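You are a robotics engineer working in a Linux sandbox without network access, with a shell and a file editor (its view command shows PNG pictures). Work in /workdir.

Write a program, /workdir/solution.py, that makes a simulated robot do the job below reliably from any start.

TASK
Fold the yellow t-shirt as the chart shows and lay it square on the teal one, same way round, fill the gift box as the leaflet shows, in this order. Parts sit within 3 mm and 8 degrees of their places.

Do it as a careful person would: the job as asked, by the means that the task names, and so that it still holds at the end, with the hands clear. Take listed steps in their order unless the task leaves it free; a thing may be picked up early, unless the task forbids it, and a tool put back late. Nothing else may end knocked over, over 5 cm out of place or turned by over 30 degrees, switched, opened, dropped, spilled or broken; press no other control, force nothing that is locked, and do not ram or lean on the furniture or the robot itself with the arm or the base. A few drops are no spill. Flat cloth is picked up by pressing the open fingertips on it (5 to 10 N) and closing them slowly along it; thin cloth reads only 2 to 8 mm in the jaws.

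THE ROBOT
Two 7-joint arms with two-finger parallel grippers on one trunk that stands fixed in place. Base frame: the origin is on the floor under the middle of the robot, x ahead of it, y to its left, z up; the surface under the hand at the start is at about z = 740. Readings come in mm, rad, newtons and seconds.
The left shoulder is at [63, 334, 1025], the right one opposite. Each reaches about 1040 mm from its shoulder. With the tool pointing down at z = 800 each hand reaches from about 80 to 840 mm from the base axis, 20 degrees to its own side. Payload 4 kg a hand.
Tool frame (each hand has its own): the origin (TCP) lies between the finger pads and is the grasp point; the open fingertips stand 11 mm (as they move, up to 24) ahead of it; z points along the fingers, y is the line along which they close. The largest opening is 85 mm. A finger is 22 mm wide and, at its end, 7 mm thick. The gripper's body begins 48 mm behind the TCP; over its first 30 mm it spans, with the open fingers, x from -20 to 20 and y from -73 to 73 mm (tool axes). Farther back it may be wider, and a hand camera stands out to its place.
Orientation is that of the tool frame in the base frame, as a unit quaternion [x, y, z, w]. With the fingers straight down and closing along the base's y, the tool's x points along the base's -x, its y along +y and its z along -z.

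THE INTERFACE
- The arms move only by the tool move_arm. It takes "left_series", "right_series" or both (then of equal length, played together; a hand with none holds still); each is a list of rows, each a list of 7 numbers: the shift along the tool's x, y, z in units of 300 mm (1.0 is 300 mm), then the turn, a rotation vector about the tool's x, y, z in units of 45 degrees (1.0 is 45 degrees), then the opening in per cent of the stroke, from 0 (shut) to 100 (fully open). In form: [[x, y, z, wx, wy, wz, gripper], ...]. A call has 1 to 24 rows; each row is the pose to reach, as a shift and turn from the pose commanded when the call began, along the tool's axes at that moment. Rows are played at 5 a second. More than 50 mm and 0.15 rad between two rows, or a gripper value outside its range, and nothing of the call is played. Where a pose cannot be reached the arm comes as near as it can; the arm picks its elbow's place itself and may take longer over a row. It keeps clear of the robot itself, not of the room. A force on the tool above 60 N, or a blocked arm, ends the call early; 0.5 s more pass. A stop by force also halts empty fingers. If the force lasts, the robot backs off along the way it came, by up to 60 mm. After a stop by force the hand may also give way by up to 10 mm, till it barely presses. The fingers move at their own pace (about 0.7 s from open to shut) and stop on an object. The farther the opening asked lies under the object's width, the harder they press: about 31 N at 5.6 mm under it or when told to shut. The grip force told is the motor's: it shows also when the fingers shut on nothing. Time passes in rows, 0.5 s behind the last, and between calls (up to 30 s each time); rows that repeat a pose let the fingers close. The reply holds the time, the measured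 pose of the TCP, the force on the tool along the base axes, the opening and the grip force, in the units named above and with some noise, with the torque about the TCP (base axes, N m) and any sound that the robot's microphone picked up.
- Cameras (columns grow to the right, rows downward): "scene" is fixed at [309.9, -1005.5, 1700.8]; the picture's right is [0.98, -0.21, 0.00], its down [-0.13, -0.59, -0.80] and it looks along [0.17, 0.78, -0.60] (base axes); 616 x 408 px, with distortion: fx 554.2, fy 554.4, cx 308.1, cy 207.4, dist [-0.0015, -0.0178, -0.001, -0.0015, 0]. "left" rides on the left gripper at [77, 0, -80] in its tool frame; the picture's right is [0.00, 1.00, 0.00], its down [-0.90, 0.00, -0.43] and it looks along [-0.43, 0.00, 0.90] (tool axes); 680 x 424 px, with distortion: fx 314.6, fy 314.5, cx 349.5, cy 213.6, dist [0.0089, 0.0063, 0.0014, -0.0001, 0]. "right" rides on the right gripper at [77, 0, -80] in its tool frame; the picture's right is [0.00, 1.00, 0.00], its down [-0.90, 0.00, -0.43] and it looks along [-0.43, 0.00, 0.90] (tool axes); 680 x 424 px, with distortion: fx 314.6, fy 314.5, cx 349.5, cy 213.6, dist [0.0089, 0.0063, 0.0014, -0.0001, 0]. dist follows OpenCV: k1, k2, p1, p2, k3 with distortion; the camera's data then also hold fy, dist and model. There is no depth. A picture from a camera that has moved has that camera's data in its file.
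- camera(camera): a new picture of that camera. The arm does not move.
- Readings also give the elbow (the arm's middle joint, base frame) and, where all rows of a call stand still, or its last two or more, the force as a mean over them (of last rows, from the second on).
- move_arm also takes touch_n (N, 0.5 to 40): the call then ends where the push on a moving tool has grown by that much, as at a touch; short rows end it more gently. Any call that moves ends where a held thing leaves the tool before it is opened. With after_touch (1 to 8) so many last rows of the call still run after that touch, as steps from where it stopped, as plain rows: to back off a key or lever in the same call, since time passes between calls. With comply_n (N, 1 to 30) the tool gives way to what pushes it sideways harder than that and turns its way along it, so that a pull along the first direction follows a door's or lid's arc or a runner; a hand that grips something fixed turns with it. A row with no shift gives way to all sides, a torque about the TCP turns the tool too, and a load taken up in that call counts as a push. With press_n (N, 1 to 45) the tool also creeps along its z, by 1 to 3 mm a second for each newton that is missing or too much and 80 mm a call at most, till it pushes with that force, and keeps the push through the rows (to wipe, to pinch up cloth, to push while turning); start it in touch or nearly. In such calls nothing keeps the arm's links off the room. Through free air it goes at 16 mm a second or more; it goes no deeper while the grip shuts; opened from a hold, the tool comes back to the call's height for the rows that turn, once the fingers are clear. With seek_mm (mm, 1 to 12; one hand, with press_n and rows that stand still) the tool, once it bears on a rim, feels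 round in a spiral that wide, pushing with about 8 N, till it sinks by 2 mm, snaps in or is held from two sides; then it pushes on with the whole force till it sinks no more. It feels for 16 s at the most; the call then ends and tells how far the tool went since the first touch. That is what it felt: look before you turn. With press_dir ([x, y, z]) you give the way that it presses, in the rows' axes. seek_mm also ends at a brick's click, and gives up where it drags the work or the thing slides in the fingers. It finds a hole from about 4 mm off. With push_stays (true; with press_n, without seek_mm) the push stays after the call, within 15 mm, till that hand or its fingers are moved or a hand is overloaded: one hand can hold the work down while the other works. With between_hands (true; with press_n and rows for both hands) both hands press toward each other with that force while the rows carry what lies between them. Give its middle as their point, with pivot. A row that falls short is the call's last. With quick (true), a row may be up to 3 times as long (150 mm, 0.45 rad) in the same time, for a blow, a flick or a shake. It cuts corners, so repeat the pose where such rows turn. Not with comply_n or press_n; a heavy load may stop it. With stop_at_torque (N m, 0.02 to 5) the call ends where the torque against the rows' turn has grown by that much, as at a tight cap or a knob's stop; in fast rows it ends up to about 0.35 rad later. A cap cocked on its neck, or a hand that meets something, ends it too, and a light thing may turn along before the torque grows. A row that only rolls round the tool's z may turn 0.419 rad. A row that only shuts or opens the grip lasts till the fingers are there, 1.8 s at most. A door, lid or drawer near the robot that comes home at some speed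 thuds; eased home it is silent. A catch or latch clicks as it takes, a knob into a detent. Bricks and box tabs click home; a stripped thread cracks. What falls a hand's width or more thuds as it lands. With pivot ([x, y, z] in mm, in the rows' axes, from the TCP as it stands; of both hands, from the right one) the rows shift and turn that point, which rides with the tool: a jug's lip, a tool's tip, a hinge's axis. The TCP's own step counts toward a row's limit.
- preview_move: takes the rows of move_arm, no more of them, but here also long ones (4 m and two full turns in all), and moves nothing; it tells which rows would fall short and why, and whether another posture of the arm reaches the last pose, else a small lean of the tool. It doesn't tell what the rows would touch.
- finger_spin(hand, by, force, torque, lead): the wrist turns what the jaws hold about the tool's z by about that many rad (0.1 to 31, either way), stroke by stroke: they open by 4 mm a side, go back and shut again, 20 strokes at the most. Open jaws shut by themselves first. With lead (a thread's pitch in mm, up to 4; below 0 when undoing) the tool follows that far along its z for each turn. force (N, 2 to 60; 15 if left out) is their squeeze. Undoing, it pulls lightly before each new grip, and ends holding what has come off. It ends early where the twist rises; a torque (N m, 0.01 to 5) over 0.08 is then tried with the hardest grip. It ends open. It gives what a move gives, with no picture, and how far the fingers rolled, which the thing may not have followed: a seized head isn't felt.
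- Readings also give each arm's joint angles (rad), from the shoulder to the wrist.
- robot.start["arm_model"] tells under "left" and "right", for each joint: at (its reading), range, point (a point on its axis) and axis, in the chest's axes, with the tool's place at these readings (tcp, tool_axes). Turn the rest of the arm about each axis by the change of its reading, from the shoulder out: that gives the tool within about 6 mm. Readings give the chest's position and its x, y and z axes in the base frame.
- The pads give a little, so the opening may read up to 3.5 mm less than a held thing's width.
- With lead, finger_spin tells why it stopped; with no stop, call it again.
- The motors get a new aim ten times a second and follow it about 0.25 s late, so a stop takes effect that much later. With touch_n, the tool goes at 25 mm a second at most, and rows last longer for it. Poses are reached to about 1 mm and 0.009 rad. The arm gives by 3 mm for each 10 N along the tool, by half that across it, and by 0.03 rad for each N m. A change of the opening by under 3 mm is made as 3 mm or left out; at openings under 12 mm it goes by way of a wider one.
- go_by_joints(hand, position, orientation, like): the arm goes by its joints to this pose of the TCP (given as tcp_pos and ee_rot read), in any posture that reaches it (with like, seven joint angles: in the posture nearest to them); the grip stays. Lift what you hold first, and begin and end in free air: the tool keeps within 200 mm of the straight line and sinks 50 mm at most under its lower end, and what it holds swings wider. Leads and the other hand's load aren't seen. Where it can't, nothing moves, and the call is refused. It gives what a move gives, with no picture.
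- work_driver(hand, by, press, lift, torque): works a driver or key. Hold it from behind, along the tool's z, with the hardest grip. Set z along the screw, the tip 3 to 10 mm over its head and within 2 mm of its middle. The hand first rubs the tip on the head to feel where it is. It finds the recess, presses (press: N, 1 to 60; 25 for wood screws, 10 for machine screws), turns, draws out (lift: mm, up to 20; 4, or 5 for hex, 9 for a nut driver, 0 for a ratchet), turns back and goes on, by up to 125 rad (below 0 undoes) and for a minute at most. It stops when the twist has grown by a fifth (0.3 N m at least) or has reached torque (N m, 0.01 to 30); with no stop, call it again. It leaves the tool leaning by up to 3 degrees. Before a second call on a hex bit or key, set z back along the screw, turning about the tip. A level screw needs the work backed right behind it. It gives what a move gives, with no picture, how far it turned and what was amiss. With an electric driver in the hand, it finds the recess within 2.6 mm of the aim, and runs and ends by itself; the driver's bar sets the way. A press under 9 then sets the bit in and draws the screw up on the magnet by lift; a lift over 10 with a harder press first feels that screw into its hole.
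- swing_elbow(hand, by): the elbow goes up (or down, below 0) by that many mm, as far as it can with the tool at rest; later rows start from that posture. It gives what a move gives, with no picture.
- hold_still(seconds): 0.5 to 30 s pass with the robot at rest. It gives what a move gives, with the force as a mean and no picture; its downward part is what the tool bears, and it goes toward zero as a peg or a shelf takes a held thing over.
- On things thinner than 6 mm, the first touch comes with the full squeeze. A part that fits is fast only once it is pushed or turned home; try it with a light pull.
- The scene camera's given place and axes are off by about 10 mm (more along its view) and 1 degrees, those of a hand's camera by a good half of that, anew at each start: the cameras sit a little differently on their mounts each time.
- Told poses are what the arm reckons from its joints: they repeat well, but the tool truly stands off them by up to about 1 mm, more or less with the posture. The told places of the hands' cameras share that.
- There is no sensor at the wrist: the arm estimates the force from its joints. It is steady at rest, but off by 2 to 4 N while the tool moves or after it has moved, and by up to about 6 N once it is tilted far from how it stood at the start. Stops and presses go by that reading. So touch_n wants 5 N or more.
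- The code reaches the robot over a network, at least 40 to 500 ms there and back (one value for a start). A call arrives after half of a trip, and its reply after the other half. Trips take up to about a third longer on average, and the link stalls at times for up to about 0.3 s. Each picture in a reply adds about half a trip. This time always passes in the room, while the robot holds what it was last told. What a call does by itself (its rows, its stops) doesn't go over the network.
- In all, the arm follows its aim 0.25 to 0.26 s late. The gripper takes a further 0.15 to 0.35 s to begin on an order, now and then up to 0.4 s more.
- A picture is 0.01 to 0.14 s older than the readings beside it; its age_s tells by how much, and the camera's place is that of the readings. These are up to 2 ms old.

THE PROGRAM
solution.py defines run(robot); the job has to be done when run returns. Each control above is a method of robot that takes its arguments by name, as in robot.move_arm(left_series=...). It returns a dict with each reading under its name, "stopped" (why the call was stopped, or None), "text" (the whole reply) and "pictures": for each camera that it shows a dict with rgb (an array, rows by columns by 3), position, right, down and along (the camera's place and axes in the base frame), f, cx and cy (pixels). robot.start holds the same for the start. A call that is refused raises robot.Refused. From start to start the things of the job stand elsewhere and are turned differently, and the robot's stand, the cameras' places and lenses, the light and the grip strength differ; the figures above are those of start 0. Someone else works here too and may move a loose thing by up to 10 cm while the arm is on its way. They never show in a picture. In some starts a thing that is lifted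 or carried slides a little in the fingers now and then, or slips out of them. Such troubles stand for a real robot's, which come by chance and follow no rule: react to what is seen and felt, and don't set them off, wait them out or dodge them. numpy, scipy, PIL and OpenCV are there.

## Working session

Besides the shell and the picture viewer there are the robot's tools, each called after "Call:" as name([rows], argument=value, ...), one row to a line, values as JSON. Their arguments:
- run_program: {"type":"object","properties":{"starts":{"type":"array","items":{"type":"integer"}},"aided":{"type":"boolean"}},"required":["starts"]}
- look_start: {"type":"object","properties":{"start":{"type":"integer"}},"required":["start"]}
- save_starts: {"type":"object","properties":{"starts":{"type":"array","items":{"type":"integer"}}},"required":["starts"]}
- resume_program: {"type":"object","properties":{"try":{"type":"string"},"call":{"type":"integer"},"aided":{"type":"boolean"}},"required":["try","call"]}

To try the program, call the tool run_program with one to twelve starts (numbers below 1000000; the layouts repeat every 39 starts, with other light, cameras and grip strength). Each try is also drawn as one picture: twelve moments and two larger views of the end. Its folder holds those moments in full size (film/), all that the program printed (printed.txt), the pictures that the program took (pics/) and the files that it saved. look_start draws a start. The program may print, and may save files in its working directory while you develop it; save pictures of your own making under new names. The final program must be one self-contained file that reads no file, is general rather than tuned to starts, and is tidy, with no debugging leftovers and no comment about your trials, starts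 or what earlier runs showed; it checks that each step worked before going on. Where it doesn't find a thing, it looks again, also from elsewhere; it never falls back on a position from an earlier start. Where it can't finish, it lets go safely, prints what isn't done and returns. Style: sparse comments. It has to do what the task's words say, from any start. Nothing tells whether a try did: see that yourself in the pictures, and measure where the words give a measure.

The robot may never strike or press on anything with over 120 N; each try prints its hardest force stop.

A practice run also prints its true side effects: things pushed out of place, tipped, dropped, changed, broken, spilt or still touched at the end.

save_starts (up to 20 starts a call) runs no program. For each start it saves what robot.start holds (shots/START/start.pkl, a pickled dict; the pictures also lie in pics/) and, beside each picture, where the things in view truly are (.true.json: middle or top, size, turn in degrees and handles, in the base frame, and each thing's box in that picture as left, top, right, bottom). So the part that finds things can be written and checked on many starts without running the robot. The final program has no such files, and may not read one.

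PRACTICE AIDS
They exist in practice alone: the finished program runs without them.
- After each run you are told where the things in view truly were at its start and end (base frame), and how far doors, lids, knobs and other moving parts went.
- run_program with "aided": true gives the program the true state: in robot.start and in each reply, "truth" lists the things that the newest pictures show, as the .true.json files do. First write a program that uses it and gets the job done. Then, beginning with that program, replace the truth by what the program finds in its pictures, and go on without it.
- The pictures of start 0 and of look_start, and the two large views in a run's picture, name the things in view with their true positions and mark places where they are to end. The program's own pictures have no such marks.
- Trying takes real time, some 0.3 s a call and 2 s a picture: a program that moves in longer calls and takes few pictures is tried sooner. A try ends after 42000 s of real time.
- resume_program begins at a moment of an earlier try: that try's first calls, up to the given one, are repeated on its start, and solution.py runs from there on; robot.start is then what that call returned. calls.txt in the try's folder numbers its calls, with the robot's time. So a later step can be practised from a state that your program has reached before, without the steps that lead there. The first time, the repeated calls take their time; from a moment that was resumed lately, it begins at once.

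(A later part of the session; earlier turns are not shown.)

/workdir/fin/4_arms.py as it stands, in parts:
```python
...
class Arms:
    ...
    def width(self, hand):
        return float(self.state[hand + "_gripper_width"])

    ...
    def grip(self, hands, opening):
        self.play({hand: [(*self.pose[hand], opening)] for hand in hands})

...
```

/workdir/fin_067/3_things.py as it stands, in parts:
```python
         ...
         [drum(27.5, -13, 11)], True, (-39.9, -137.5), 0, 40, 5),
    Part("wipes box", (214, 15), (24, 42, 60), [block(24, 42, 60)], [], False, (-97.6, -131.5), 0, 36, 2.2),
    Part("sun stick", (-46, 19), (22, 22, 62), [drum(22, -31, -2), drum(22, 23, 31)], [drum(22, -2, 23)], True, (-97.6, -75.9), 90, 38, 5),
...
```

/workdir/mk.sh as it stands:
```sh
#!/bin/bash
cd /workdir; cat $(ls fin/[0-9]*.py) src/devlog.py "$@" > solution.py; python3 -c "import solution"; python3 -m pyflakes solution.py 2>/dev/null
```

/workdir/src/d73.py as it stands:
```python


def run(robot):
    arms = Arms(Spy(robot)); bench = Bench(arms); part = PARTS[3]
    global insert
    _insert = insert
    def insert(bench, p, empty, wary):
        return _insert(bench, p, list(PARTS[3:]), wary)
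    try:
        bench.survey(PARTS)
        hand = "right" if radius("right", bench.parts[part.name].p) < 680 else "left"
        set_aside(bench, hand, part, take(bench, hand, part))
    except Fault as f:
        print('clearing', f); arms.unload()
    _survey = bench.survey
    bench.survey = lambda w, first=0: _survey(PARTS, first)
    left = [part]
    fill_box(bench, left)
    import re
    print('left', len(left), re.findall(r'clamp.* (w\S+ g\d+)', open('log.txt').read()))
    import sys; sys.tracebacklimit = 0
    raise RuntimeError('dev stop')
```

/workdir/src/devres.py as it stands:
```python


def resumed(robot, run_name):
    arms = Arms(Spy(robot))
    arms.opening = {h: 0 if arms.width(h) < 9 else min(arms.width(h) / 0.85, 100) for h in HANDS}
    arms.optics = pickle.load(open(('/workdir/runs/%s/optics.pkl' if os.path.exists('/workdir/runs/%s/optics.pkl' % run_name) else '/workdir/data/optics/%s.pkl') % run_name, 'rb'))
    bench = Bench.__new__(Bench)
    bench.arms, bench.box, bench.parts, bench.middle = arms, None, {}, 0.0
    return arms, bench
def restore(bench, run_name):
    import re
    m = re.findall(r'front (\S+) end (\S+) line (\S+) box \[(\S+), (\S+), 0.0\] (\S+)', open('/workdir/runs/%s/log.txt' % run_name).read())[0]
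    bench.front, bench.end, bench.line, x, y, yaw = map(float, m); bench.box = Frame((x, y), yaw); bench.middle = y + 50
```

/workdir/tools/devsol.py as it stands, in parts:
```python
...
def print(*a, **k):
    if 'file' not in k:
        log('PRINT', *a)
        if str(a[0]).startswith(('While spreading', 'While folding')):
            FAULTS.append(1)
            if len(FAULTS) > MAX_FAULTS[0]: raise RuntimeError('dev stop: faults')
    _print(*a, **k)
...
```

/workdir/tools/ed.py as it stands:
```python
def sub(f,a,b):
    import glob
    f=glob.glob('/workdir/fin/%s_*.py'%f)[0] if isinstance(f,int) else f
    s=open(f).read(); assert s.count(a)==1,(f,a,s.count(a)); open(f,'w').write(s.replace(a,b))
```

Call:
run_program(starts=[4043,4046,4051,5001,5002,5003,5004,5005,5006,5007,5008,5009], aided=true)

```text
start 4043: the program crashed; ended at 123 s after 58 calls; force stops 0; side effects: none; picture: runs/073_start4043/film.png
truly, at the start (base frame, mm): yellow t-shirt middle [593.0, 250.0, 761.0], its own corners (two of the hem, then the upper outer ends) [[558.0, 247.0, 750.0], [584.0, 253.0, 741.0], [615.0, 198.0, 741.0], [518.0, 312.0, 741.0]], the middle of its top edge [631.0, 297.0, 743.0], 23% lying open; small glasses case middle [474.0, 4.0, 759.0], turned 9.0 degrees; strap tin middle [441.0, -217.0, 757.0], turned 93.0 degrees; lens mist bottle middle [359.0, -90.0, 783.0], turned 38.0 degrees; sun stick middle [458.0, -292.0, 771.0], turned -107.0 degrees; wipes box middle [365.0, 37.0, 770.0], turned 138.0 degrees; gift box middle [670.0, -180.0, 754.0], turned -90.0 degrees; folded teal t-shirt middle [667.0, -125.0, 754.0], turned -90.0 degrees; blue cloth middle [616.0, -442.0, 762.0], its own corners [[629.0, -495.0, 740.0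], [728.0, -447.0, 740.0], [671.0, -496.0, 771.0], [580.0, -375.0, 740.0]], 20% lying open; gift box leaflet middle [901.0, -170.0, 873.0], turned -90.0 degrees
truly, at the end (base frame, mm): yellow t-shirt middle [593.0, 250.0, 761.0], its own corners (two of the hem, then the upper outer ends) [[558.0, 247.0, 750.0], [584.0, 253.0, 741.0], [615.0, 198.0, 741.0], [518.0, 312.0, 741.0]], the middle of its top edge [631.0, 297.0, 743.0], 23% lying open; small glasses case middle [474.0, 4.0, 759.0], turned 9.0 degrees; strap tin middle [441.0, -217.0, 757.0], turned 93.0 degrees; lens mist bottle middle [359.0, -90.0, 783.0], turned 38.0 degrees; sun stick middle [458.0, -292.0, 771.0], turned -107.0 degrees; wipes box middle [572.0, -312.0, 776.0], turned 90.0 degrees; blue cloth middle [616.0, -442.0, 762.0], its own corners [[629.0, -495.0, 740.0], [728.0, -447.0, 740.0], [671.0, -496.0, 771.0], [580.0, -375.0, 740.0]], 20% lying open; gift box middle [670.0, -180.0, 754.0], turned -90.0 degrees; folded teal t-shirt middle [667.0, -125.0, 754.0], turned -90.0 degrees; gift box leaflet middle [901.0, -170.0, 873.0], turned -90.0 degrees
left 0 ['w42.0 g2', 'w49.7 g0', 'w42.0 g3', 'w42.0 g2', 'w49.7 g0', 'w41.6 g3']
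RuntimeError: dev stop

start 4046: the program crashed; ended at 262 s after 137 calls; force stops 0; side effects: none; picture: runs/073_start4046/film.png
truly, at the start (base frame, mm): yellow t-shirt middle [695.0, 474.0, 761.0], its own corners (two of the hem, then the upper outer ends) [[660.0, 463.0, 751.0], [685.0, 475.0, 741.0], [727.0, 428.0, 741.0], [608.0, 519.0, 741.0]], the middle of its top edge [722.0, 527.0, 743.0], 22% lying open; small glasses case middle [542.0, 70.0, 759.0], turned 2.0 degrees; strap tin middle [495.0, -226.0, 757.0], turned 71.0 degrees; lens mist bottle middle [533.0, -100.0, 783.0], turned 115.0 degrees; sun stick middle [453.0, 13.0, 771.0], turned -19.0 degrees; wipes box middle [535.0, 233.0, 770.0], turned 14.0 degrees; blue cloth middle [666.0, -292.0, 762.0], its own corners [[679.0, -345.0, 740.0], [778.0, -297.0, 740.0], [721.0, -346.0, 771.0], [630.0, -225.0, 740.0]], 20% lying open; gift box middle [720.0, -30.0, 754.0], turned -90.0 degrees; folded teal t-shirt middle [717.0, 25.0, 754.0], turned -90.0 degrees
truly, at the end (base frame, mm): yellow t-shirt middle [695.0, 474.0, 761.0], its own corners (two of the hem, then the upper outer ends) [[660.0, 463.0, 751.0], [685.0, 475.0, 741.0], [727.0, 428.0, 741.0], [608.0, 519.0, 741.0]], the middle of its top edge [722.0, 527.0, 743.0], 22% lying open; small glasses case middle [542.0, 70.0, 759.0], turned 2.0 degrees; strap tin middle [495.0, -226.0, 757.0], turned 71.0 degrees; lens mist bottle middle [533.0, -100.0, 783.0], turned 115.0 degrees; sun stick middle [453.0, 13.0, 771.0], turned -19.0 degrees; wipes box middle [622.0, -162.0, 776.0], turned -90.0 degrees; blue cloth middle [666.0, -292.0, 762.0], its own corners [[679.0, -345.0, 740.0], [778.0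, -297.0, 740.0], [721.0, -346.0, 771.0], [630.0, -225.0, 740.0]], 20% lying open; gift box middle [720.0, -30.0, 754.0], turned -90.0 degrees; folded teal t-shirt middle [717.0, 25.0, 754.0], turned -90.0 degrees; gift box leaflet middle [951.0, -20.0, 873.0], turned -90.0 degrees
clearing stopped in row 1 (left hand): the held thing left the tool; the commanded pose is now the measured one
While filling the box: stopped in row 4 (right hand): the held thing left the tool; the commanded pose is now the measured one
While filling the box: stopped in row 15 (right hand): the held thing left the tool; the commanded pose is now the measured one
left 0 ['w42.1 g1', 'w49.9 g0', 'w41.3 g20', 'w42.1 g2', 'w49.9 g0', 'w41.3 g2', 'w49.5 g0', 'w41.7 g4', 'w42.1 g2', 'w49.5 g0', 'w41.7 g9', 'w23.8 g6', 'w23.8 g8', 'w23.8 g9', 'w41.7 g6']
RuntimeError: dev stop

start 4051: the program crashed; ended at 101 s after 62 calls; force stops 0; side effects: none; picture: runs/073_start4051/film.png
truly, at the start (base frame, mm): yellow t-shirt middle [762.0, 335.0, 761.0], its own corners (two of the hem, then the upper outer ends) [[727.0, 324.0, 750.0], [752.0, 336.0, 741.0], [793.0, 289.0, 741.0], [675.0, 380.0, 741.0]], the middle of its top edge [789.0, 388.0, 743.0], 23% lying open; small glasses case middle [558.0, 91.0, 759.0], turned 93.0 degrees; strap tin middle [588.0, -307.0, 757.0], turned 15.0 degrees; lens mist bottle middle [538.0, -14.0, 783.0], turned 35.0 degrees; sun stick middle [716.0, 52.0, 771.0], turned -106.0 degrees; wipes box middle [443.0, -248.0, 770.0], turned 7.0 degrees; blue cloth middle [716.0, -442.0, 762.0], its own corners [[729.0, -495.0, 740.0], [828.0, -447.0, 740.0], [771.0, -496.0, 771.0], [680.0, -375.0, 740.0]], 20% lying open; gift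 box middle [770.0, -180.0, 754.0], turned -90.0 degrees
truly, at the end (base frame, mm): yellow t-shirt middle [762.0, 335.0, 761.0], its own corners (two of the hem, then the upper outer ends) [[727.0, 324.0, 750.0], [752.0, 336.0, 741.0], [793.0, 289.0, 741.0], [675.0, 380.0, 741.0]], the middle of its top edge [789.0, 388.0, 743.0], 23% lying open; small glasses case middle [558.0, 91.0, 759.0], turned 93.0 degrees; strap tin middle [588.0, -307.0, 757.0], turned 15.0 degrees; lens mist bottle middle [538.0, -14.0, 783.0], turned 35.0 degrees; sun stick middle [716.0, 52.0, 771.0], turned -106.0 degrees; wipes box middle [672.0, -312.0, 776.0], turned -90.0 degrees; blue cloth middle [716.0, -442.0, 762.0], its own corners [[729.0, -495.0, 740.0], [828.0, -447.0, 740.0], [771.0, -496.0, 771.0], [680.0, -375.0, 740.0]], 20% lying open; gift box middle [770.0, -180.0, 754.0], turned -90.0 degrees; folded teal t-shirt middle [767.0, -125.0, 754.0], turned -90.0 degrees; gift box leaflet middle [1001.0, -170.0, 873.0], turned -90.0 degrees
left 0 ['w42.0 g1', 'w49.6 g0', 'w42.0 g2', 'w49.6 g0', 'w41.6 g4', 'w42.0 g1', 'w50.0 g0', 'w42.0 g2', 'w49.6 g0', 'w41.6 g4']
RuntimeError: dev stop

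start 5001: the program crashed; ended at 102 s after 61 calls; force stops 0; side effects: none; picture: runs/073_start5001/film.png
truly, at the start (base frame, mm): yellow t-shirt middle [613.0, 354.0, 761.0], its own corners (two of the hem, then the upper outer ends) [[578.0, 365.0, 750.0], [606.0, 361.0, 741.0], [613.0, 298.0, 741.0], [566.0, 440.0, 741.0]], the middle of its top edge [665.0, 383.0, 743.0], 23% lying open; small glasses case middle [530.0, -59.0, 759.0], turned 7.0 degrees; strap tin middle [443.0, -146.0, 757.0], turned 14.0 degrees; lens mist bottle middle [339.0, -89.0, 783.0], turned -43.0 degrees; sun stick middle [676.0, 151.0, 771.0], turned -54.0 degrees; wipes box middle [500.0, 85.0, 770.0], turned 8.0 degrees; gift box middle [720.0, -80.0, 754.0], turned -90.0 degrees; folded teal t-shirt middle [717.0, -25.0, 754.0], turned -90.0 degrees; blue cloth middle [666.0, -342.0, 762.0], its own corners [[679.0, -395.0, 740.0], [778.0, -347.0, 740.0], [721.0, -396.0, 771.0], [630.0, -275.0, 740.0]], 20% lying open
truly, at the end (base frame, mm): yellow t-shirt middle [613.0, 354.0, 761.0], its own corners (two of the hem, then the upper outer ends) [[578.0, 365.0, 750.0], [606.0, 361.0, 741.0], [613.0, 298.0, 741.0], [566.0, 440.0, 741.0]], the middle of its top edge [665.0, 383.0, 743.0], 23% lying open; small glasses case middle [530.0, -59.0, 759.0], turned 7.0 degrees; strap tin middle [443.0, -146.0, 757.0], turned 14.0 degrees; lens mist bottle middle [339.0, -89.0, 783.0], turned -43.0 degrees; sun stick middle [676.0, 151.0, 771.0], turned -54.0 degrees; wipes box middle [622.0, -213.0, 776.0], turned -90.0 degrees; blue cloth middle [666.0, -342.0, 762.0], its own corners [[679.0, -395.0, 740.0], [778.0, -347.0, 740.0], [721.0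, -396.0, 771.0], [630.0, -275.0, 740.0]], 20% lying open; gift box middle [720.0, -80.0, 754.0], turned -90.0 degrees; folded teal t-shirt middle [717.0, -25.0, 754.0], turned -90.0 degrees; gift box leaflet middle [951.0, -70.0, 873.0], turned -90.0 degrees
left 0 ['w41.9 g2', 'w49.5 g0', 'w41.9 g3', 'w41.9 g2', 'w49.5 g0', 'w41.6 g3']
RuntimeError: dev stop

start 5002: the program crashed; ended at 130 s after 71 calls; force stops 0; side effects: none; picture: runs/073_start5002/film.png
truly, at the start (base frame, mm): yellow t-shirt middle [632.0, 412.0, 761.0], its own corners (two of the hem, then the upper outer ends) [[597.0, 405.0, 750.0], [622.0, 414.0, 741.0], [659.0, 363.0, 741.0], [549.0, 465.0, 741.0]], the middle of its top edge [663.0, 463.0, 743.0], 23% lying open; small glasses case middle [470.0, 75.0, 759.0], turned 51.0 degrees; strap tin middle [523.0, -144.0, 757.0], turned 76.0 degrees; lens mist bottle middle [499.0, -277.0, 783.0], turned 179.0 degrees; sun stick middle [456.0, -207.0, 771.0], turned 92.0 degrees; wipes box middle [636.0, 191.0, 770.0], turned 70.0 degrees; folded teal t-shirt middle [717.0, -25.0, 754.0], turned -90.0 degrees; gift box middle [720.0, -80.0, 754.0], turned -90.0 degrees; blue cloth middle [666.0, -342.0, 762.0], its own corners [[679.0, -395.0, 740.0], [778.0, -347.0, 740.0], [721.0, -396.0, 771.0], [630.0, -275.0, 740.0]], 20% lying open
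truly, at the end (base frame, mm): yellow t-shirt middle [632.0, 412.0, 761.0], its own corners (two of the hem, then the upper outer ends) [[597.0, 405.0, 750.0], [622.0, 414.0, 741.0], [659.0, 363.0, 741.0], [549.0, 465.0, 741.0]], the middle of its top edge [663.0, 463.0, 743.0], 23% lying open; small glasses case middle [470.0, 75.0, 759.0], turned 51.0 degrees; strap tin middle [523.0, -144.0, 757.0], turned 76.0 degrees; lens mist bottle middle [499.0, -277.0, 783.0], turned 179.0 degrees; sun stick middle [456.0, -207.0, 771.0], turned 92.0 degrees; wipes box middle [622.0, -213.0, 776.0], turned 90.0 degrees; blue cloth middle [666.0, -342.0, 762.0], its own corners [[679.0, -395.0, 740.0], [778.0, -347.0, 740.0], [721.0, -396.0, 771.0], [630.0, -275.0, 740.0]], 20% lying open; gift box middle [720.0, -80.0, 754.0], turned -90.0 degrees; folded teal t-shirt middle [717.0, -25.0, 754.0], turned -90.0 degrees; gift box leaflet middle [951.0, -70.0, 873.0], turned -90.0 degrees
left 0 ['w41.9 g2', 'w49.6 g0', 'w41.9 g3', 'w41.9 g2', 'w49.6 g0', 'w41.5 g3']
RuntimeError: dev stop

start 5003: the program crashed; ended at 136 s after 79 calls; force stops 0; side effects: none; picture: runs/073_start5003/film.png
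truly, at the start (base frame, mm): yellow t-shirt middle [642.0, 255.0, 761.0], its own corners (two of the hem, then the upper outer ends) [[607.0, 266.0, 751.0], [635.0, 262.0, 741.0], [642.0, 199.0, 741.0], [595.0, 341.0, 741.0]], the middle of its top edge [694.0, 284.0, 743.0], 23% lying open; small glasses case middle [336.0, 40.0, 759.0], turned -170.0 degrees; strap tin middle [564.0, 59.0, 757.0], turned -154.0 degrees; lens mist bottle middle [376.0, -225.0, 783.0], turned -38.0 degrees; sun stick middle [489.0, -375.0, 771.0], turned -119.0 degrees; wipes box middle [494.0, -5.0, 770.0], turned 90.0 degrees; blue cloth middle [616.0, -442.0, 762.0], its own corners [[629.0, -495.0, 740.0], [728.0, -447.0, 740.0], [671.0, -496.0, 771.0], [580.0, -375.0, 740.0]], 20% lying open; gift box middle [670.0, -180.0, 754.0], turned -90.0 degrees; folded teal t-shirt middle [667.0, -125.0, 754.0], turned -90.0 degrees
truly, at the end (base frame, mm): yellow t-shirt middle [642.0, 255.0, 761.0], its own corners (two of the hem, then the upper outer ends) [[607.0, 266.0, 751.0], [635.0, 262.0, 741.0], [642.0, 199.0, 741.0], [595.0, 341.0, 741.0]], the middle of its top edge [694.0, 284.0, 743.0], 23% lying open; small glasses case middle [336.0, 40.0, 759.0], turned -170.0 degrees; strap tin middle [564.0, 59.0, 757.0], turned -154.0 degrees; lens mist bottle middle [376.0, -225.0, 783.0], turned -38.0 degrees; sun stick middle [489.0, -375.0, 771.0], turned -119.0 degrees; wipes box middle [572.0, -312.0, 776.0], turned 90.0 degrees; blue cloth middle [616.0, -442.0, 762.0], its own corners [[629.0, -495.0, 740.0], [728.0, -447.0, 740.0], [671.0, -496.0, 771.0], [580.0, -375.0, 740.0]], 20% lying open; gift box middle [670.0, -180.0, 754.0], turned -90.0 degrees; folded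 teal t-shirt middle [667.0, -125.0, 754.0], turned -90.0 degrees; gift box leaflet middle [901.0, -170.0, 873.0], turned -90.0 degrees
While filling the box: stopped in row 1 (right hand): the held thing left the tool; the commanded pose is now the measured one
left 0 ['w42.1 g1', 'w49.7 g0', 'w42.1 g2', 'w50.7 g0', 'w41.6 g5', 'w42.1 g3', 'w42.1 g1', 'w49.7 g0', 'w42.1 g1', 'w50.4 g0', 'w41.6 g5']
RuntimeError: dev stop

start 5004: the program crashed; ended at 100 s after 61 calls; force stops 0; side effects: none; picture: runs/073_start5004/film.png
truly, at the start (base frame, mm): yellow t-shirt middle [606.0, 87.0, 761.0], its own corners (two of the hem, then the upper outer ends) [[570.0, 83.0, 750.0], [597.0, 91.0, 741.0], [630.0, 37.0, 741.0], [527.0, 146.0, 741.0]], the middle of its top edge [641.0, 136.0, 743.0], 23% lying open; small glasses case middle [484.0, -270.0, 759.0], turned 5.0 degrees; strap tin middle [635.0, -130.0, 757.0], turned -144.0 degrees; lens mist bottle middle [350.0, -355.0, 783.0], turned -93.0 degrees; sun stick middle [426.0, -165.0, 771.0], turned -84.0 degrees; wipes box middle [465.0, -416.0, 770.0], turned 37.0 degrees; gift box middle [670.0, -380.0, 754.0], turned -90.0 degrees; folded teal t-shirt middle [667.0, -325.0, 754.0], turned -90.0 degrees; blue cloth middle [616.0, -642.0, 762.0], its own corners [[629.0, -695.0, 740.0], [728.0, -647.0, 740.0], [671.0, -696.0, 771.0], [580.0, -575.0, 740.0]], 20% lying open
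truly, at the end (base frame, mm): yellow t-shirt middle [606.0, 87.0, 761.0], its own corners (two of the hem, then the upper outer ends) [[570.0, 83.0, 750.0], [597.0, 91.0, 741.0], [630.0, 37.0, 741.0], [527.0, 146.0, 741.0]], the middle of its top edge [641.0, 136.0, 743.0], 23% lying open; small glasses case middle [484.0, -270.0, 759.0], turned 5.0 degrees; strap tin middle [635.0, -130.0, 757.0], turned -144.0 degrees; lens mist bottle middle [350.0, -355.0, 783.0], turned -93.0 degrees; sun stick middle [426.0, -165.0, 771.0], turned -84.0 degrees; wipes box middle [572.0, -512.0, 776.0], turned 90.0 degrees; blue cloth middle [616.0, -642.0, 762.0], its own corners [[629.0, -695.0, 740.0], [728.0, -647.0, 740.0], [671.0, -696.0, 771.0], [580.0, -575.0, 740.0]], 20% lying open; gift box middle [670.0, -380.0, 754.0], turned -90.0 degrees; folded teal t-shirt middle [667.0, -325.0, 754.0], turned -90.0 degrees; gift box leaflet middle [901.0, -370.0, 873.0], turned -90.0 degrees
left 0 ['w42.1 g2', 'w49.7 g0', 'w42.1 g3', 'w42.1 g1', 'w49.7 g0', 'w42.1 g3']
RuntimeError: dev stop

start 5005: the program crashed; ended at 95 s after 58 calls; force stops 0; side effects: none; picture: runs/073_start5005/film.png
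truly, at the start (base frame, mm): yellow t-shirt middle [808.0, 262.0, 761.0], its own corners (two of the hem, then the upper outer ends) [[772.0, 258.0, 750.0], [798.0, 265.0, 741.0], [831.0, 211.0, 741.0], [731.0, 322.0, 741.0]], the middle of its top edge [844.0, 310.0, 743.0], 23% lying open; small glasses case middle [509.0, -186.0, 759.0], turned 12.0 degrees; strap tin middle [453.0, 62.0, 757.0], turned -31.0 degrees; lens mist bottle middle [522.0, -293.0, 783.0], turned 173.0 degrees; sun stick middle [498.0, -342.0, 771.0], turned -150.0 degrees; wipes box middle [643.0, 62.0, 770.0], turned 138.0 degrees; blue cloth middle [716.0, -442.0, 762.0], its own corners [[729.0, -495.0, 740.0], [828.0, -447.0, 740.0], [771.0, -496.0, 771.0], [680.0, -375.0, 740.0]], 20% lying open
truly, at the end (base frame, mm): yellow t-shirt middle [808.0, 262.0, 761.0], its own corners (two of the hem, then the upper outer ends) [[772.0, 258.0, 750.0], [798.0, 265.0, 741.0], [831.0, 211.0, 741.0], [731.0, 322.0, 741.0]], the middle of its top edge [844.0, 310.0, 743.0], 23% lying open; small glasses case middle [509.0, -186.0, 759.0], turned 12.0 degrees; strap tin middle [453.0, 62.0, 757.0], turned -31.0 degrees; lens mist bottle middle [522.0, -293.0, 783.0], turned 173.0 degrees; sun stick middle [498.0, -342.0, 771.0], turned -150.0 degrees; wipes box middle [672.0, -313.0, 776.0], turned 90.0 degrees; blue cloth middle [716.0, -442.0, 762.0], its own corners [[729.0, -495.0, 740.0], [828.0, -447.0, 740.0], [771.0, -496.0, 771.0], [680.0, -375.0, 740.0]], 20% lying open; gift box middle [770.0, -180.0, 754.0], turned -90.0 degrees; folded teal t-shirt middle [767.0, -125.0, 754.0], turned -90.0 degrees; gift box leaflet middle [1001.0, -170.0, 873.0], turned -90.0 degrees
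left 0 ['w42.1 g2', 'w49.5 g0', 'w42.1 g3', 'w42.1 g2', 'w49.5 g0', 'w41.7 g3']
RuntimeError: dev stop

start 5006: the program crashed; ended at 114 s after 62 calls; force stops 0; side effects: none; picture: runs/073_start5006/film.png
truly, at the start (base frame, mm): yellow t-shirt middle [708.0, 425.0, 761.0], its own corners (two of the hem, then the upper outer ends) [[674.0, 416.0, 750.0], [699.0, 427.0, 741.0], [739.0, 378.0, 741.0], [623.0, 473.0, 741.0]], the middle of its top edge [737.0, 478.0, 743.0], 23% lying open; small glasses case middle [420.0, -8.0, 759.0], turned 94.0 degrees; strap tin middle [419.0, -189.0, 757.0], turned -175.0 degrees; lens mist bottle middle [517.0, -170.0, 783.0], turned -118.0 degrees; sun stick middle [432.0, -122.0, 771.0], turned 3.0 degrees; wipes box middle [488.0, 141.0, 770.0], turned -170.0 degrees; gift box middle [720.0, -80.0, 754.0], turned -90.0 degrees; folded teal t-shirt middle [717.0, -25.0, 754.0], turned -90.0 degrees; blue cloth middle [666.0, -342.0, 762.0], its own corners [[679.0, -395.0, 740.0], [778.0, -347.0, 740.0], [721.0, -396.0, 771.0], [630.0, -275.0, 740.0]], 20% lying open
truly, at the end (base frame, mm): yellow t-shirt middle [708.0, 425.0, 761.0], its own corners (two of the hem, then the upper outer ends) [[674.0, 416.0, 750.0], [699.0, 427.0, 741.0], [739.0, 378.0, 741.0], [623.0, 473.0, 741.0]], the middle of its top edge [737.0, 478.0, 743.0], 23% lying open; small glasses case middle [420.0, -8.0, 759.0], turned 94.0 degrees; strap tin middle [419.0, -189.0, 757.0], turned -175.0 degrees; lens mist bottle middle [517.0, -170.0, 783.0], turned -118.0 degrees; sun stick middle [432.0, -122.0, 771.0], turned 3.0 degrees; wipes box middle [622.0, -212.0, 776.0], turned 90.0 degrees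; blue cloth middle [666.0, -342.0, 762.0], its own corners [[679.0, -395.0, 740.0], [778.0, -347.0, 740.0], [721.0, -396.0, 771.0], [630.0, -275.0, 740.0]], 20% lying open; gift box middle [720.0, -80.0, 754.0], turned -90.0 degrees; folded teal t-shirt middle [717.0, -25.0, 754.0], turned -90.0 degrees; gift box leaflet middle [951.0, -70.0, 873.0], turned -90.0 degrees
left 0 ['w42.0 g1', 'w49.5 g0', 'w42.0 g2', 'w49.5 g0', 'w41.5 g4', 'w42.0 g1', 'w50.0 g0', 'w42.0 g2', 'w49.5 g0', 'w41.5 g4']
RuntimeError: dev stop

start 5007: the program crashed; ended at 100 s after 65 calls; force stops 0; side effects: none; picture: runs/073_start5007/film.png
truly, at the start (base frame, mm): yellow t-shirt middle [596.0, 487.0, 761.0], its own corners (two of the hem, then the upper outer ends) [[562.0, 500.0, 750.0], [589.0, 494.0, 741.0], [592.0, 431.0, 741.0], [556.0, 576.0, 741.0]], the middle of its top edge [650.0, 511.0, 743.0], 23% lying open; small glasses case middle [424.0, 112.0, 759.0], turned 122.0 degrees; strap tin middle [324.0, -43.0, 757.0], turned 92.0 degrees; lens mist bottle middle [471.0, -180.0, 783.0], turned -168.0 degrees; sun stick middle [480.0, -92.0, 771.0], turned -97.0 degrees; wipes box middle [490.0, 307.0, 770.0], turned 41.0 degrees; blue cloth middle [616.0, -292.0, 762.0], its own corners [[629.0, -345.0, 740.0], [728.0, -297.0, 740.0], [671.0, -346.0, 771.0], [580.0, -225.0, 740.0]], 20% lying open; gift box middle [670.0, -30.0, 754.0], turned -90.0 degrees; folded teal t-shirt middle [667.0, 25.0, 754.0], turned -90.0 degrees; gift box leaflet middle [901.0, -20.0, 873.0], turned -90.0 degrees
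truly, at the end (base frame, mm): yellow t-shirt middle [596.0, 487.0, 761.0], its own corners (two of the hem, then the upper outer ends) [[562.0, 500.0, 750.0], [589.0, 494.0, 741.0], [592.0, 431.0, 741.0], [556.0, 576.0, 741.0]], the middle of its top edge [650.0, 511.0, 743.0], 23% lying open; small glasses case middle [424.0, 112.0, 759.0], turned 122.0 degrees; strap tin middle [324.0, -43.0, 757.0], turned 92.0 degrees; lens mist bottle middle [471.0, -180.0, 783.0], turned -168.0 degrees; sun stick middle [480.0, -92.0, 771.0], turned -97.0 degrees; wipes box middle [572.0, -163.0, 776.0], turned 90.0 degrees; blue cloth middle [616.0, -292.0, 762.0], its own corners [[629.0, -345.0, 740.0], [728.0, -297.0, 740.0], [671.0, -346.0, 771.0], [580.0, -225.0, 740.0]], 20% lying open; gift box middle [670.0, -30.0, 754.0], turned -90.0 degrees; folded teal t-shirt middle [667.0, 25.0, 754.0], turned -90.0 degrees; gift box leaflet middle [901.0, -20.0, 873.0], turned -90.0 degrees
left 0 ['w42.0 g1', 'w49.6 g0', 'w42.0 g2', 'w49.6 g0', 'w41.5 g4', 'w42.0 g1', 'w49.6 g0', 'w42.0 g2', 'w50.9 g0', 'w41.5 g5']
RuntimeError: dev stop

start 5008: the program crashed; ended at 246 s after 144 calls; force stops 0; side effects: none; picture: runs/073_start5008/film.png
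truly, at the start (base frame, mm): yellow t-shirt middle [570.0, 333.0, 761.0], its own corners (two of the hem, then the upper outer ends) [[534.0, 329.0, 751.0], [561.0, 336.0, 741.0], [593.0, 282.0, 741.0], [492.0, 393.0, 741.0]], the middle of its top edge [606.0, 381.0, 743.0], 22% lying open; small glasses case middle [481.0, 63.0, 759.0], turned -2.0 degrees; strap tin middle [380.0, -28.0, 757.0], turned -139.0 degrees; lens mist bottle middle [497.0, -281.0, 783.0], turned 100.0 degrees; sun stick middle [430.0, -297.0, 771.0], turned -106.0 degrees; wipes box middle [439.0, -121.0, 770.0], turned -151.0 degrees; folded teal t-shirt middle [667.0, -25.0, 754.0], turned -90.0 degrees; blue cloth middle [616.0, -342.0, 762.0], its own corners [[629.0, -395.0, 740.0], [728.0, -347.0, 740.0], [671.0, -396.0, 771.0], [580.0, -275.0, 740.0]], 20% lying open; gift box middle [670.0, -80.0, 754.0], turned -90.0 degrees
truly, at the end (base frame, mm): yellow t-shirt middle [570.0, 333.0, 761.0], its own corners (two of the hem, then the upper outer ends) [[534.0, 329.0, 751.0], [561.0, 336.0, 741.0], [593.0, 282.0, 741.0], [492.0, 393.0, 741.0]], the middle of its top edge [606.0, 381.0, 743.0], 22% lying open; small glasses case middle [481.0, 63.0, 759.0], turned -2.0 degrees; strap tin middle [380.0, -28.0, 757.0], turned -139.0 degrees; lens mist bottle middle [497.0, -281.0, 783.0], turned 100.0 degrees; sun stick middle [430.0, -297.0, 771.0], turned -106.0 degrees; wipes box middle [572.0, -212.0, 776.0], turned 91.0 degrees; blue cloth middle [616.0, -342.0, 762.0], its own corners [[629.0, -395.0, 740.0], [728.0, -347.0, 740.0], [671.0, -396.0, 771.0], [580.0, -275.0, 740.0]], 20% lying open; gift box middle [670.0, -80.0, 754.0], turned -90.0 degrees; folded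 teal t-shirt middle [667.0, -25.0, 754.0], turned -90.0 degrees; gift box leaflet middle [901.0, -70.0, 873.0], turned -90.0 degrees
clearing stopped in row 4 (right hand): the held thing left the tool; the commanded pose is now the measured one
While filling the box: stopped in row 3 (right hand): the held thing left the tool; the commanded pose is now the measured one
While filling the box: stopped in row 1 (right hand): the held thing left the tool; the commanded pose is now the measured one
While filling the box: stopped in row 3 (right hand): the held thing left the tool; the commanded pose is now the measured one
While filling the box: stopped in row 6 (right hand): the held thing left the tool; the commanded pose is now the measured one
left 0 ['w42.2 g1', 'w49.6 g0', 'w41.5 g8', 'w42.2 g1', 'w50.0 g0', 'w41.5 g9', 'w42.2 g1', 'w49.6 g0', 'w49.6 g1', 'w40.5 g1', 'w50.3 g0', 'w39.4 g3', 'w40.1 g1', 'w50.0 g0', 'w38.1 g2', 'w50.3 g0', 'w38.4 g0', 'w50.3 g0', 'w37.7 g0', 'w23.5 g8', 'w23.5 g8', 'w41.5 g8', 'w42.2 g8']
RuntimeError: dev stop

start 5009: the program crashed; ended at 99 s after 58 calls; force stops 0; side effects: none; picture: runs/073_start5009/film.png
truly, at the start (base frame, mm): yellow t-shirt middle [670.0, 432.0, 761.0], its own corners (two of the hem, then the upper outer ends) [[636.0, 442.0, 750.0], [663.0, 439.0, 741.0], [673.0, 376.0, 741.0], [621.0, 516.0, 741.0]], the middle of its top edge [722.0, 463.0, 743.0], 22% lying open; small glasses case middle [422.0, -51.0, 759.0], turned 120.0 degrees; strap tin middle [499.0, -333.0, 757.0], turned -8.0 degrees; lens mist bottle middle [471.0, -200.0, 783.0], turned -4.0 degrees; sun stick middle [355.0, -210.0, 771.0], turned -76.0 degrees; wipes box middle [551.0, 162.0, 770.0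], turned 112.0 degrees; blue cloth middle [616.0, -342.0, 762.0], its own corners [[629.0, -395.0, 740.0], [728.0, -347.0, 740.0], [671.0, -396.0, 771.0], [580.0, -275.0, 740.0]], 20% lying open; gift box middle [670.0, -80.0, 754.0], turned -90.0 degrees; folded teal t-shirt middle [667.0, -25.0, 754.0], turned -90.0 degrees
truly, at the end (base frame, mm): yellow t-shirt middle [670.0, 432.0, 761.0], its own corners (two of the hem, then the upper outer ends) [[636.0, 442.0, 750.0], [663.0, 439.0, 741.0], [673.0, 376.0, 741.0], [621.0, 516.0, 741.0]], the middle of its top edge [722.0, 463.0, 743.0], 22% lying open; small glasses case middle [422.0, -51.0, 759.0], turned 120.0 degrees; strap tin middle [499.0, -333.0, 757.0], turned -8.0 degrees; lens mist bottle middle [471.0, -200.0, 783.0], turned -4.0 degrees; sun stick middle [355.0, -210.0, 771.0], turned -76.0 degrees; wipes box middle [572.0, -212.0, 776.0], turned 90.0 degrees; blue cloth middle [616.0, -342.0, 762.0], its own corners [[629.0, -395.0, 740.0], [728.0, -347.0, 740.0], [671.0, -396.0, 771.0], [580.0, -275.0, 740.0]], 20% lying open; gift box middle [670.0, -80.0, 754.0], turned -90.0 degrees; folded teal t-shirt middle [667.0, -25.0, 754.0], turned -90.0 degrees; gift box leaflet middle [901.0, -70.0, 873.0], turned -90.0 degrees
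left 0 ['w42.1 g1', 'w49.7 g0', 'w41.6 g3', 'w42.1 g2', 'w49.7 g0', 'w41.6 g3']
RuntimeError: dev stop
```

```bash
cd /workdir; for s in 5008 4046 5003; do echo == $s; grep -E "^[0-9]+ t[0-9]+ r[0-9]+ move" runs/073_start$s/log.txt | grep -B3 "left the tool" | sed -E 's/ r[0-9]+ move//; s/ e1[0-9]{3}//; s/right joints allow[^/]*//; s/left joints allow[^/]*//' | cut -c1-170; done
cat fin_067/[0-9]*.py src/devlog.py src/d73.py > solution.py; python3 -c "import solution"
```

```text
== 5008
20 t42 clamp:824<grasp:838 | r [438.9, -121.6, 797.8] F[-2, 0, 1] w42.2 g1
21 t43 clamp:827<grasp:838 | r [438.9, -121.6, 797.8] F[-2, 0, 1] w49.6 g0
22 t44 clamp:828<grasp:838 | r [438.9, -121.6, 797.9] F[-2, 1, 1] w41.5 g8
24 t46 hover:794<grasp:843 | r [438.5, -122.2, 915.6] F[-3, 0, 2] w50.0 g0 !! heard: thud / stopped in row 4 (right hand): the held thing left the tool; the commanded pos
--
33 t66 clamp:824<grasp:838 | r [438.2, -121.4, 797.6] F[-2, -1, 1] w42.2 g1
34 t67 clamp:827<grasp:838 | r [438.2, -121.4, 797.6] F[-2, -1, 0] w50.0 g0
35 t68 clamp:828<grasp:838 | r [438.2, -121.4, 797.7] F[-2, -1, 1] w41.5 g9
37 t69 hover:794<grasp:843 | r [439.0, -121.4, 906.3] F[-2, 1, -1] w40.8 g0 !! stopped in row 3 (right hand): the held thing left the tool; the commanded pose is now the 
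--
46 t89 lower:799<grasp:836 | r [442.7, -118.6, 798.1] F[-2, 0, 1] w66.3 g0
47 t90 clamp:824<grasp:838 | r [442.8, -118.6, 798.3] F[-2, 0, 2] w42.2 g1
48 t91 clamp:827<grasp:838 | r [442.8, -118.6, 798.3] F[-2, 0, 1] w49.6 g0
49 t93 clamp:828<grasp:838 | r [442.8, -118.5, 798.6] F[-2, 0, 1] w49.6 g1 !! stopped in row 1 (right hand): the held thing left the tool; the commanded pose is now the m
--
59 t115 clamp:824<grasp:838 | r [507.2, -87.9, 804.0] F[-3, 2, 3] w40.5 g1
60 t116 clamp:827<grasp:838 | r [507.3, -87.8, 802.5] F[-2, 2, 2] w50.3 g0
61 t117 clamp:828<grasp:838 | r [507.4, -87.7, 804.0] F[-2, 2, 4] w39.4 g3
63 t118 hover:794<grasp:843 | r [506.9, -88.7, 878.6] F[-1, 0, -1] w38.1 g0 !! stopped in row 3 (right hand): the held thing left the tool; the commanded pose is now the 
--
115 t208 lower:799<grasp:836 | r [305.4, -192.8, 797.9] F[-1, 1, 0] w66.3 g0
116 t210 clamp:824<grasp:838 | r [305.3, -192.9, 798.0] F[-1, 1, 1] w41.5 g8
118 t211 hover:794<grasp:843 | r [304.7, -192.9, 915.5] F[-1, 0, 0] w41.5 g8
119 t213 hover:794<sight_box:957 | r [491.7, -271.4, 915.0] F[-1, 0, 2] w39.1 g0 !! heard: thud / stopped in row 6 (right hand): the held thing left the tool; the command
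== 4046
20 t45 clamp:824<grasp:838 | l [535.4, 233.3, 797.6] F[-1, 1, 5] w42.1 g1
21 t46 clamp:827<grasp:838 | l [535.3, 233.3, 797.6] F[-1, 1, 4] w49.9 g0
22 t48 clamp:828<grasp:838 | l [535.5, 233.5, 798.0] F[-1, 1, 5] w41.3 g20
24 t50 hover:794<grasp:843 | l [535.8, 233.3, 828.7] F[0, 0, 1] w41.7 g3 !! stopped in row 1 (left hand): the held thing left the tool; the commanded pose is now the meas
--
59 t121 clamp:824<grasp:838 | r [351.6, 10.7, 800.2] F[1, 0, -1] w42.1 g2
60 t122 clamp:827<grasp:838 | r [351.6, 10.7, 800.2] F[1, 0, -1] w49.5 g0
61 t123 clamp:828<grasp:838 | r [351.6, 10.7, 800.3] F[1, 0, -1] w41.7 g9
63 t125 hover:794<grasp:843 | r [352.2, 9.6, 916.9] F[1, 2, 1] w47.6 g2 !! stopped in row 4 (right hand): the held thing left the tool; the commanded pose is now the meas
--
76 t157 lower:799<grasp:836 | r [353.5, 62.3, 772.0] F[0, 0, 2] w48.4 g0
77 t159 clamp:824<grasp:838 | r [353.7, 62.4, 772.3] F[0, 0, 2] w23.8 g6
79 t161 hover:794<grasp:843 | r [353.4, 62.6, 914.9] F[0, 1, 0] w23.8 g6
80 t164 hover:794<put:856 | r [341.9, -82.9, 914.9] F[0, 1, 1] w21.4 g0 !! heard: thud / stopped in row 15 (right hand): the held thing left the tool; the commanded pose 
== 5003
41 t78 hover:794<inspect:808 | r [447.8, -105.1, 879.6] F[0, 1, 0] w85.3 g0
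43 t80 grasp:835<take:921 | r [449.6, -105.1, 844.2] F[-1, 1, 0] w66.3 g0
44 t83 lower:799<grasp:836 | r [449.5, -104.4, 798.1] F[0, 0, 1] w66.3 g0
45 t85 clamp:824<grasp:838 | r [449.5, -104.5, 798.3] F[0, 0, 1] w42.1 g3 !! stopped in row 1 (right hand): the held thing left the tool; the commanded pose is now the me
```

Call:
run_program(starts=[4046,5003,5008], aided=true)

```text
start 4046: the program crashed; ended at 100 s after 55 calls; force stops 0; side effects: none; picture: runs/074_start4046/film.png
truly, at the start (base frame, mm): yellow t-shirt middle [695.0, 474.0, 761.0], its own corners (two of the hem, then the upper outer ends) [[660.0, 463.0, 751.0], [685.0, 475.0, 741.0], [727.0, 428.0, 741.0], [608.0, 519.0, 741.0]], the middle of its top edge [722.0, 527.0, 743.0], 22% lying open; small glasses case middle [542.0, 70.0, 759.0], turned 2.0 degrees; strap tin middle [495.0, -226.0, 757.0], turned 71.0 degrees; lens mist bottle middle [533.0, -100.0, 783.0], turned 115.0 degrees; sun stick middle [453.0, 13.0, 771.0], turned -19.0 degrees; wipes box middle [535.0, 233.0, 770.0], turned 14.0 degrees; blue cloth middle [666.0, -292.0, 762.0], its own corners [[679.0, -345.0, 740.0], [778.0, -297.0, 740.0], [721.0, -346.0, 771.0], [630.0, -225.0, 740.0]], 20% lying open; gift box middle [720.0, -30.0, 754.0], turned -90.0 degrees; folded teal t-shirt middle [717.0, 25.0, 754.0], turned -90.0 degrees
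truly, at the end (base frame, mm): yellow t-shirt middle [695.0, 474.0, 761.0], its own corners (two of the hem, then the upper outer ends) [[660.0, 463.0, 751.0], [685.0, 475.0, 741.0], [727.0, 428.0, 741.0], [608.0, 519.0, 741.0]], the middle of its top edge [722.0, 527.0, 743.0], 22% lying open; small glasses case middle [542.0, 70.0, 759.0], turned 2.0 degrees; strap tin middle [495.0, -226.0, 757.0], turned 71.0 degrees; lens mist bottle middle [533.0, -100.0, 783.0], turned 115.0 degrees; sun stick middle [453.0, 13.0, 771.0], turned -19.0 degrees; wipes box middle [622.0, -162.0, 776.0], turned 90.0 degrees; blue cloth middle [666.0, -292.0, 762.0], its own corners [[679.0, -345.0, 740.0], [778.0, -297.0, 740.0], [721.0, -346.0, 771.0], [630.0, -225.0, 740.0]], 20% lying open; gift box middle [720.0, -30.0, 754.0], turned -90.0 degrees; folded teal t-shirt middle [717.0, 25.0, 754.0], turned -90.0 degrees; gift box leaflet middle [951.0, -20.0, 873.0], turned -90.0 degrees
left 0 ['w41.7 g6', 'w41.7 g6']
RuntimeError: dev stop

start 5003: the program crashed; ended at 89 s after 58 calls; force stops 0; side effects: none; picture: runs/074_start5003/film.png
truly, at the start (base frame, mm): yellow t-shirt middle [642.0, 255.0, 761.0], its own corners (two of the hem, then the upper outer ends) [[607.0, 266.0, 751.0], [635.0, 262.0, 741.0], [642.0, 199.0, 741.0], [595.0, 341.0, 741.0]], the middle of its top edge [694.0, 284.0, 743.0], 23% lying open; small glasses case middle [336.0, 40.0, 759.0], turned -170.0 degrees; strap tin middle [564.0, 59.0, 757.0], turned -154.0 degrees; lens mist bottle middle [376.0, -225.0, 783.0], turned -38.0 degrees; sun stick middle [489.0, -375.0, 771.0], turned -119.0 degrees; wipes box middle [494.0, -5.0, 770.0], turned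 90.0 degrees; blue cloth middle [616.0, -442.0, 762.0], its own corners [[629.0, -495.0, 740.0], [728.0, -447.0, 740.0], [671.0, -496.0, 771.0], [580.0, -375.0, 740.0]], 20% lying open; gift box middle [670.0, -180.0, 754.0], turned -90.0 degrees; folded teal t-shirt middle [667.0, -125.0, 754.0], turned -90.0 degrees
truly, at the end (base frame, mm): yellow t-shirt middle [642.0, 255.0, 761.0], its own corners (two of the hem, then the upper outer ends) [[607.0, 266.0, 751.0], [635.0, 262.0, 741.0], [642.0, 199.0, 741.0], [595.0, 341.0, 741.0]], the middle of its top edge [694.0, 284.0, 743.0], 23% lying open; small glasses case middle [336.0, 40.0, 759.0], turned -170.0 degrees; strap tin middle [564.0, 59.0, 757.0], turned -154.0 degrees; lens mist bottle middle [376.0, -225.0, 783.0], turned -38.0 degrees; sun stick middle [489.0, -375.0, 771.0], turned -119.0 degrees; wipes box middle [572.0, -312.0, 776.0], turned 90.0 degrees; blue cloth middle [616.0, -442.0, 762.0], its own corners [[629.0, -495.0, 740.0], [728.0, -447.0, 740.0], [671.0, -496.0, 771.0], [580.0, -375.0, 740.0]], 20% lying open; gift box middle [670.0, -180.0, 754.0], turned -90.0 degrees; folded teal t-shirt middle [667.0, -125.0, 754.0], turned -90.0 degrees; gift box leaflet middle [901.0, -170.0, 873.0], turned -90.0 degrees
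left 0 ['w42.1 g3', 'w46.3 g0', 'w41.6 g7', 'w42.1 g4', 'w46.3 g0', 'w41.6 g7']
RuntimeError: dev stop

start 5008: the program crashed; ended at 83 s after 54 calls; force stops 0; side effects: none; picture: runs/074_start5008/film.png
truly, at the start (base frame, mm): yellow t-shirt middle [570.0, 333.0, 761.0], its own corners (two of the hem, then the upper outer ends) [[534.0, 329.0, 751.0], [561.0, 336.0, 741.0], [593.0, 282.0, 741.0], [492.0, 393.0, 741.0]], the middle of its top edge [606.0, 381.0, 743.0], 22% lying open; small glasses case middle [481.0, 63.0, 759.0], turned -2.0 degrees; strap tin middle [380.0, -28.0, 757.0], turned -139.0 degrees; lens mist bottle middle [497.0, -281.0, 783.0], turned 100.0 degrees; sun stick middle [430.0, -297.0, 771.0], turned -106.0 degrees; wipes box middle [439.0, -121.0, 770.0], turned -151.0 degrees; folded teal t-shirt middle [667.0, -25.0, 754.0], turned -90.0 degrees; blue cloth middle [616.0, -342.0, 762.0], its own corners [[629.0, -395.0, 740.0], [728.0, -347.0, 740.0], [671.0, -396.0, 771.0], [580.0, -275.0, 740.0]], 20% lying open; gift box middle [670.0, -80.0, 754.0], turned -90.0 degrees
truly, at the end (base frame, mm): yellow t-shirt middle [570.0, 333.0, 761.0], its own corners (two of the hem, then the upper outer ends) [[534.0, 329.0, 751.0], [561.0, 336.0, 741.0], [593.0, 282.0, 741.0], [492.0, 393.0, 741.0]], the middle of its top edge [606.0, 381.0, 743.0], 22% lying open; small glasses case middle [481.0, 63.0, 759.0], turned -2.0 degrees; strap tin middle [380.0, -28.0, 757.0], turned -139.0 degrees; lens mist bottle middle [497.0, -281.0, 783.0], turned 100.0 degrees; sun stick middle [430.0, -297.0, 771.0], turned -106.0 degrees; wipes box middle [572.0, -212.0, 776.0], turned 90.0 degrees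; blue cloth middle [616.0, -342.0, 762.0], its own corners [[629.0, -395.0, 740.0], [728.0, -347.0, 740.0], [671.0, -396.0, 771.0], [580.0, -275.0, 740.0]], 20% lying open; gift box middle [670.0, -80.0, 754.0], turned -90.0 degrees; folded teal t-shirt middle [667.0, -25.0, 754.0], turned -90.0 degrees; gift box leaflet middle [901.0, -70.0, 873.0], turned -90.0 degrees
left 0 ['w41.5 g6', 'w41.5 g5']
RuntimeError: dev stop
```

```bash
cd /workdir; cp -r fin fin_073; cp fin_067/*.py fin/; cat > src/d68.py <<'E'


def run(robot):
    arms, bench = resumed(robot, '067_start4043')
    def st(tag): print(tag, arms.state['time_s'], arms.width('right'), arms.state['right_grasp_force'], [l for l in arms.state['text'].split('\n') if l.startswith('heard')])
    for s in (3.2, 3.2, 3.2, 2.8, 2.8, 4, 2.5, 2.2):
        arms.grip(['right'], (42 - s) / 0.85); st(s)
        arms.state = arms.robot.hold_still(seconds=1); st('  still')
        if 'crack' in arms.state['text'] or arms.width('right') < 40: break
        arms.grip(['right'], 66 / 0.85)
E
./mk.sh src/devfull.py src/devres.py src/d68.py
```

```text
(no output)
```

Call:
resume_program(try="067_start4043", call=45, aided=true)

```text
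start 4043: the program ran to its end; ended at 142 s after 24 calls; force stops 0; side effects: none; picture: runs/075_start4043/film.png
truly, at the start (base frame, mm): yellow t-shirt middle [593.0, 250.0, 761.0], its own corners (two of the hem, then the upper outer ends) [[558.0, 247.0, 750.0], [584.0, 253.0, 741.0], [615.0, 198.0, 741.0], [518.0, 312.0, 741.0]], the middle of its top edge [631.0, 297.0, 743.0], 23% lying open; small glasses case middle [474.0, 4.0, 759.0], turned 9.0 degrees; strap tin middle [441.0, -217.0, 757.0], turned 93.0 degrees; lens mist bottle middle [359.0, -90.0, 783.0], turned 38.0 degrees; sun stick middle [458.0, -292.0, 771.0], turned -107.0 degrees; wipes box middle [365.0, 37.0, 770.0], turned 138.0 degrees; gift box middle [670.0, -180.0, 754.0], turned -90.0 degrees; folded teal t-shirt middle [667.0, -125.0, 754.0], turned -90.0 degrees; blue cloth middle [616.0, -442.0, 762.0], its own corners [[629.0, -495.0, 740.0], [728.0, -447.0, 740.0], [671.0, -496.0, 771.0], [580.0, -375.0, 740.0]], 20% lying open; gift box leaflet middle [901.0, -170.0, 873.0], turned -90.0 degrees
truly, at the end (base frame, mm): yellow t-shirt middle [593.0, 250.0, 761.0], its own corners (two of the hem, then the upper outer ends) [[558.0, 247.0, 750.0], [584.0, 253.0, 741.0], [615.0, 198.0, 741.0], [518.0, 312.0, 741.0]], the middle of its top edge [631.0, 297.0, 743.0], 23% lying open; small glasses case middle [415.0, -420.0, 759.0], turned -104.0 degrees; strap tin middle [441.0, -217.0, 757.0], turned 93.0 degrees; lens mist bottle middle [359.0, -90.0, 783.0], turned 38.0 degrees; sun stick middle [458.0, -292.0, 771.0], turned -107.0 degrees; wipes box middle [365.0, 37.0, 770.0], turned 138.0 degrees; folded teal t-shirt middle [667.0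, -125.0, 754.0], turned -90.0 degrees; gift box middle [670.0, -180.0, 754.0], turned -90.0 degrees
3.2 99.1 41.2 13.5 []
  still 101.0 41.2 13.5 []
3.2 105.0 41.2 12.0 []
  still 106.9 41.2 13.1 []
3.2 110.7 41.2 11.9 []
  still 112.8 41.2 12.8 []
2.8 116.3 41.2 11.0 []
  still 118.3 41.2 10.6 []
2.8 122.0 41.2 10.5 []
  still 123.9 41.2 10.2 []
4 127.7 41.2 16.4 []
  still 129.7 41.2 16.5 []
2.5 132.9 41.6 7.4 []
  still 134.8 41.6 7.7 []
2.2 138.5 39.6 0.1 []
  still 140.4 40.0 1.6 []
```

```bash
cd /workdir; grep -B3 -H "crack" runs/0[0-5]*/log.txt runs/06[0-6]*/log.txt | cut -c1-190 | head -40; for r in 021 022 023 024 026 027 029 033; do f=$(ls -d runs/${r}_* | head -1); grep -h 'Part("wipes' $f/solution.py | cut -c1-160; done
python3 - <<'E'
exec(open('/workdir/tools/ed.py').read())
sub(3, "(-97.6, -131.5), 0, 36, 2.2)", "(-97.6, -131.5), 0, 36, 3)")
E
diff -r fin fin_067; ./mk.sh src/d73.py
```

```text
    Part("wipes box", (214, 15), (24, 42, 60), [block(24, 42, 60)], False, (-97.6, -131.5), 0, 36, 2.2),
    Part("wipes box", (214, 15), (24, 42, 60), [block(24, 42, 60)], [], False, (-97.6, -131.5), 0, 36, 2.2),
    Part("wipes box", (214, 15), (24, 42, 60), [block(24, 42, 60)], [], False, (-97.6, -131.5), 0, 36, 2.2),
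    Part("wipes box", (214, 15), (24, 42, 60), [block(24, 42, 60)], [], False, (-97.6, -131.5), 0, 36, 2.2),
    Part("wipes box", (214, 15), (24, 42, 60), [block(24, 42, 60)], [], False, (-97.6, -131.5), 0, 36, 2.2),
    Part("wipes box", (214, 15), (24, 42, 60), [block(24, 42, 60)], [], False, (-97.6, -131.5), 0, 36, 2.2),
    Part("wipes box", (214, 15), (24, 42, 60), [block(24, 42, 60)], [], False, (-97.6, -131.5), 0, 36, 2.2),
    Part("wipes box", (214, 15), (24, 42, 60), [block(24, 42, 60)], [], False, (-97.6, -131.5), 0, 36, 2.2),
diff -r fin/3_things.py fin_067/3_things.py
24c24
<     Part("wipes box", (214, 15), (24, 42, 60), [block(24, 42, 60)], [], False, (-97.6, -131.5), 0, 36, 3),
---
>     Part("wipes box", (214, 15), (24, 42, 60), [block(24, 42, 60)], [], False, (-97.6, -131.5), 0, 36, 2.2),
```

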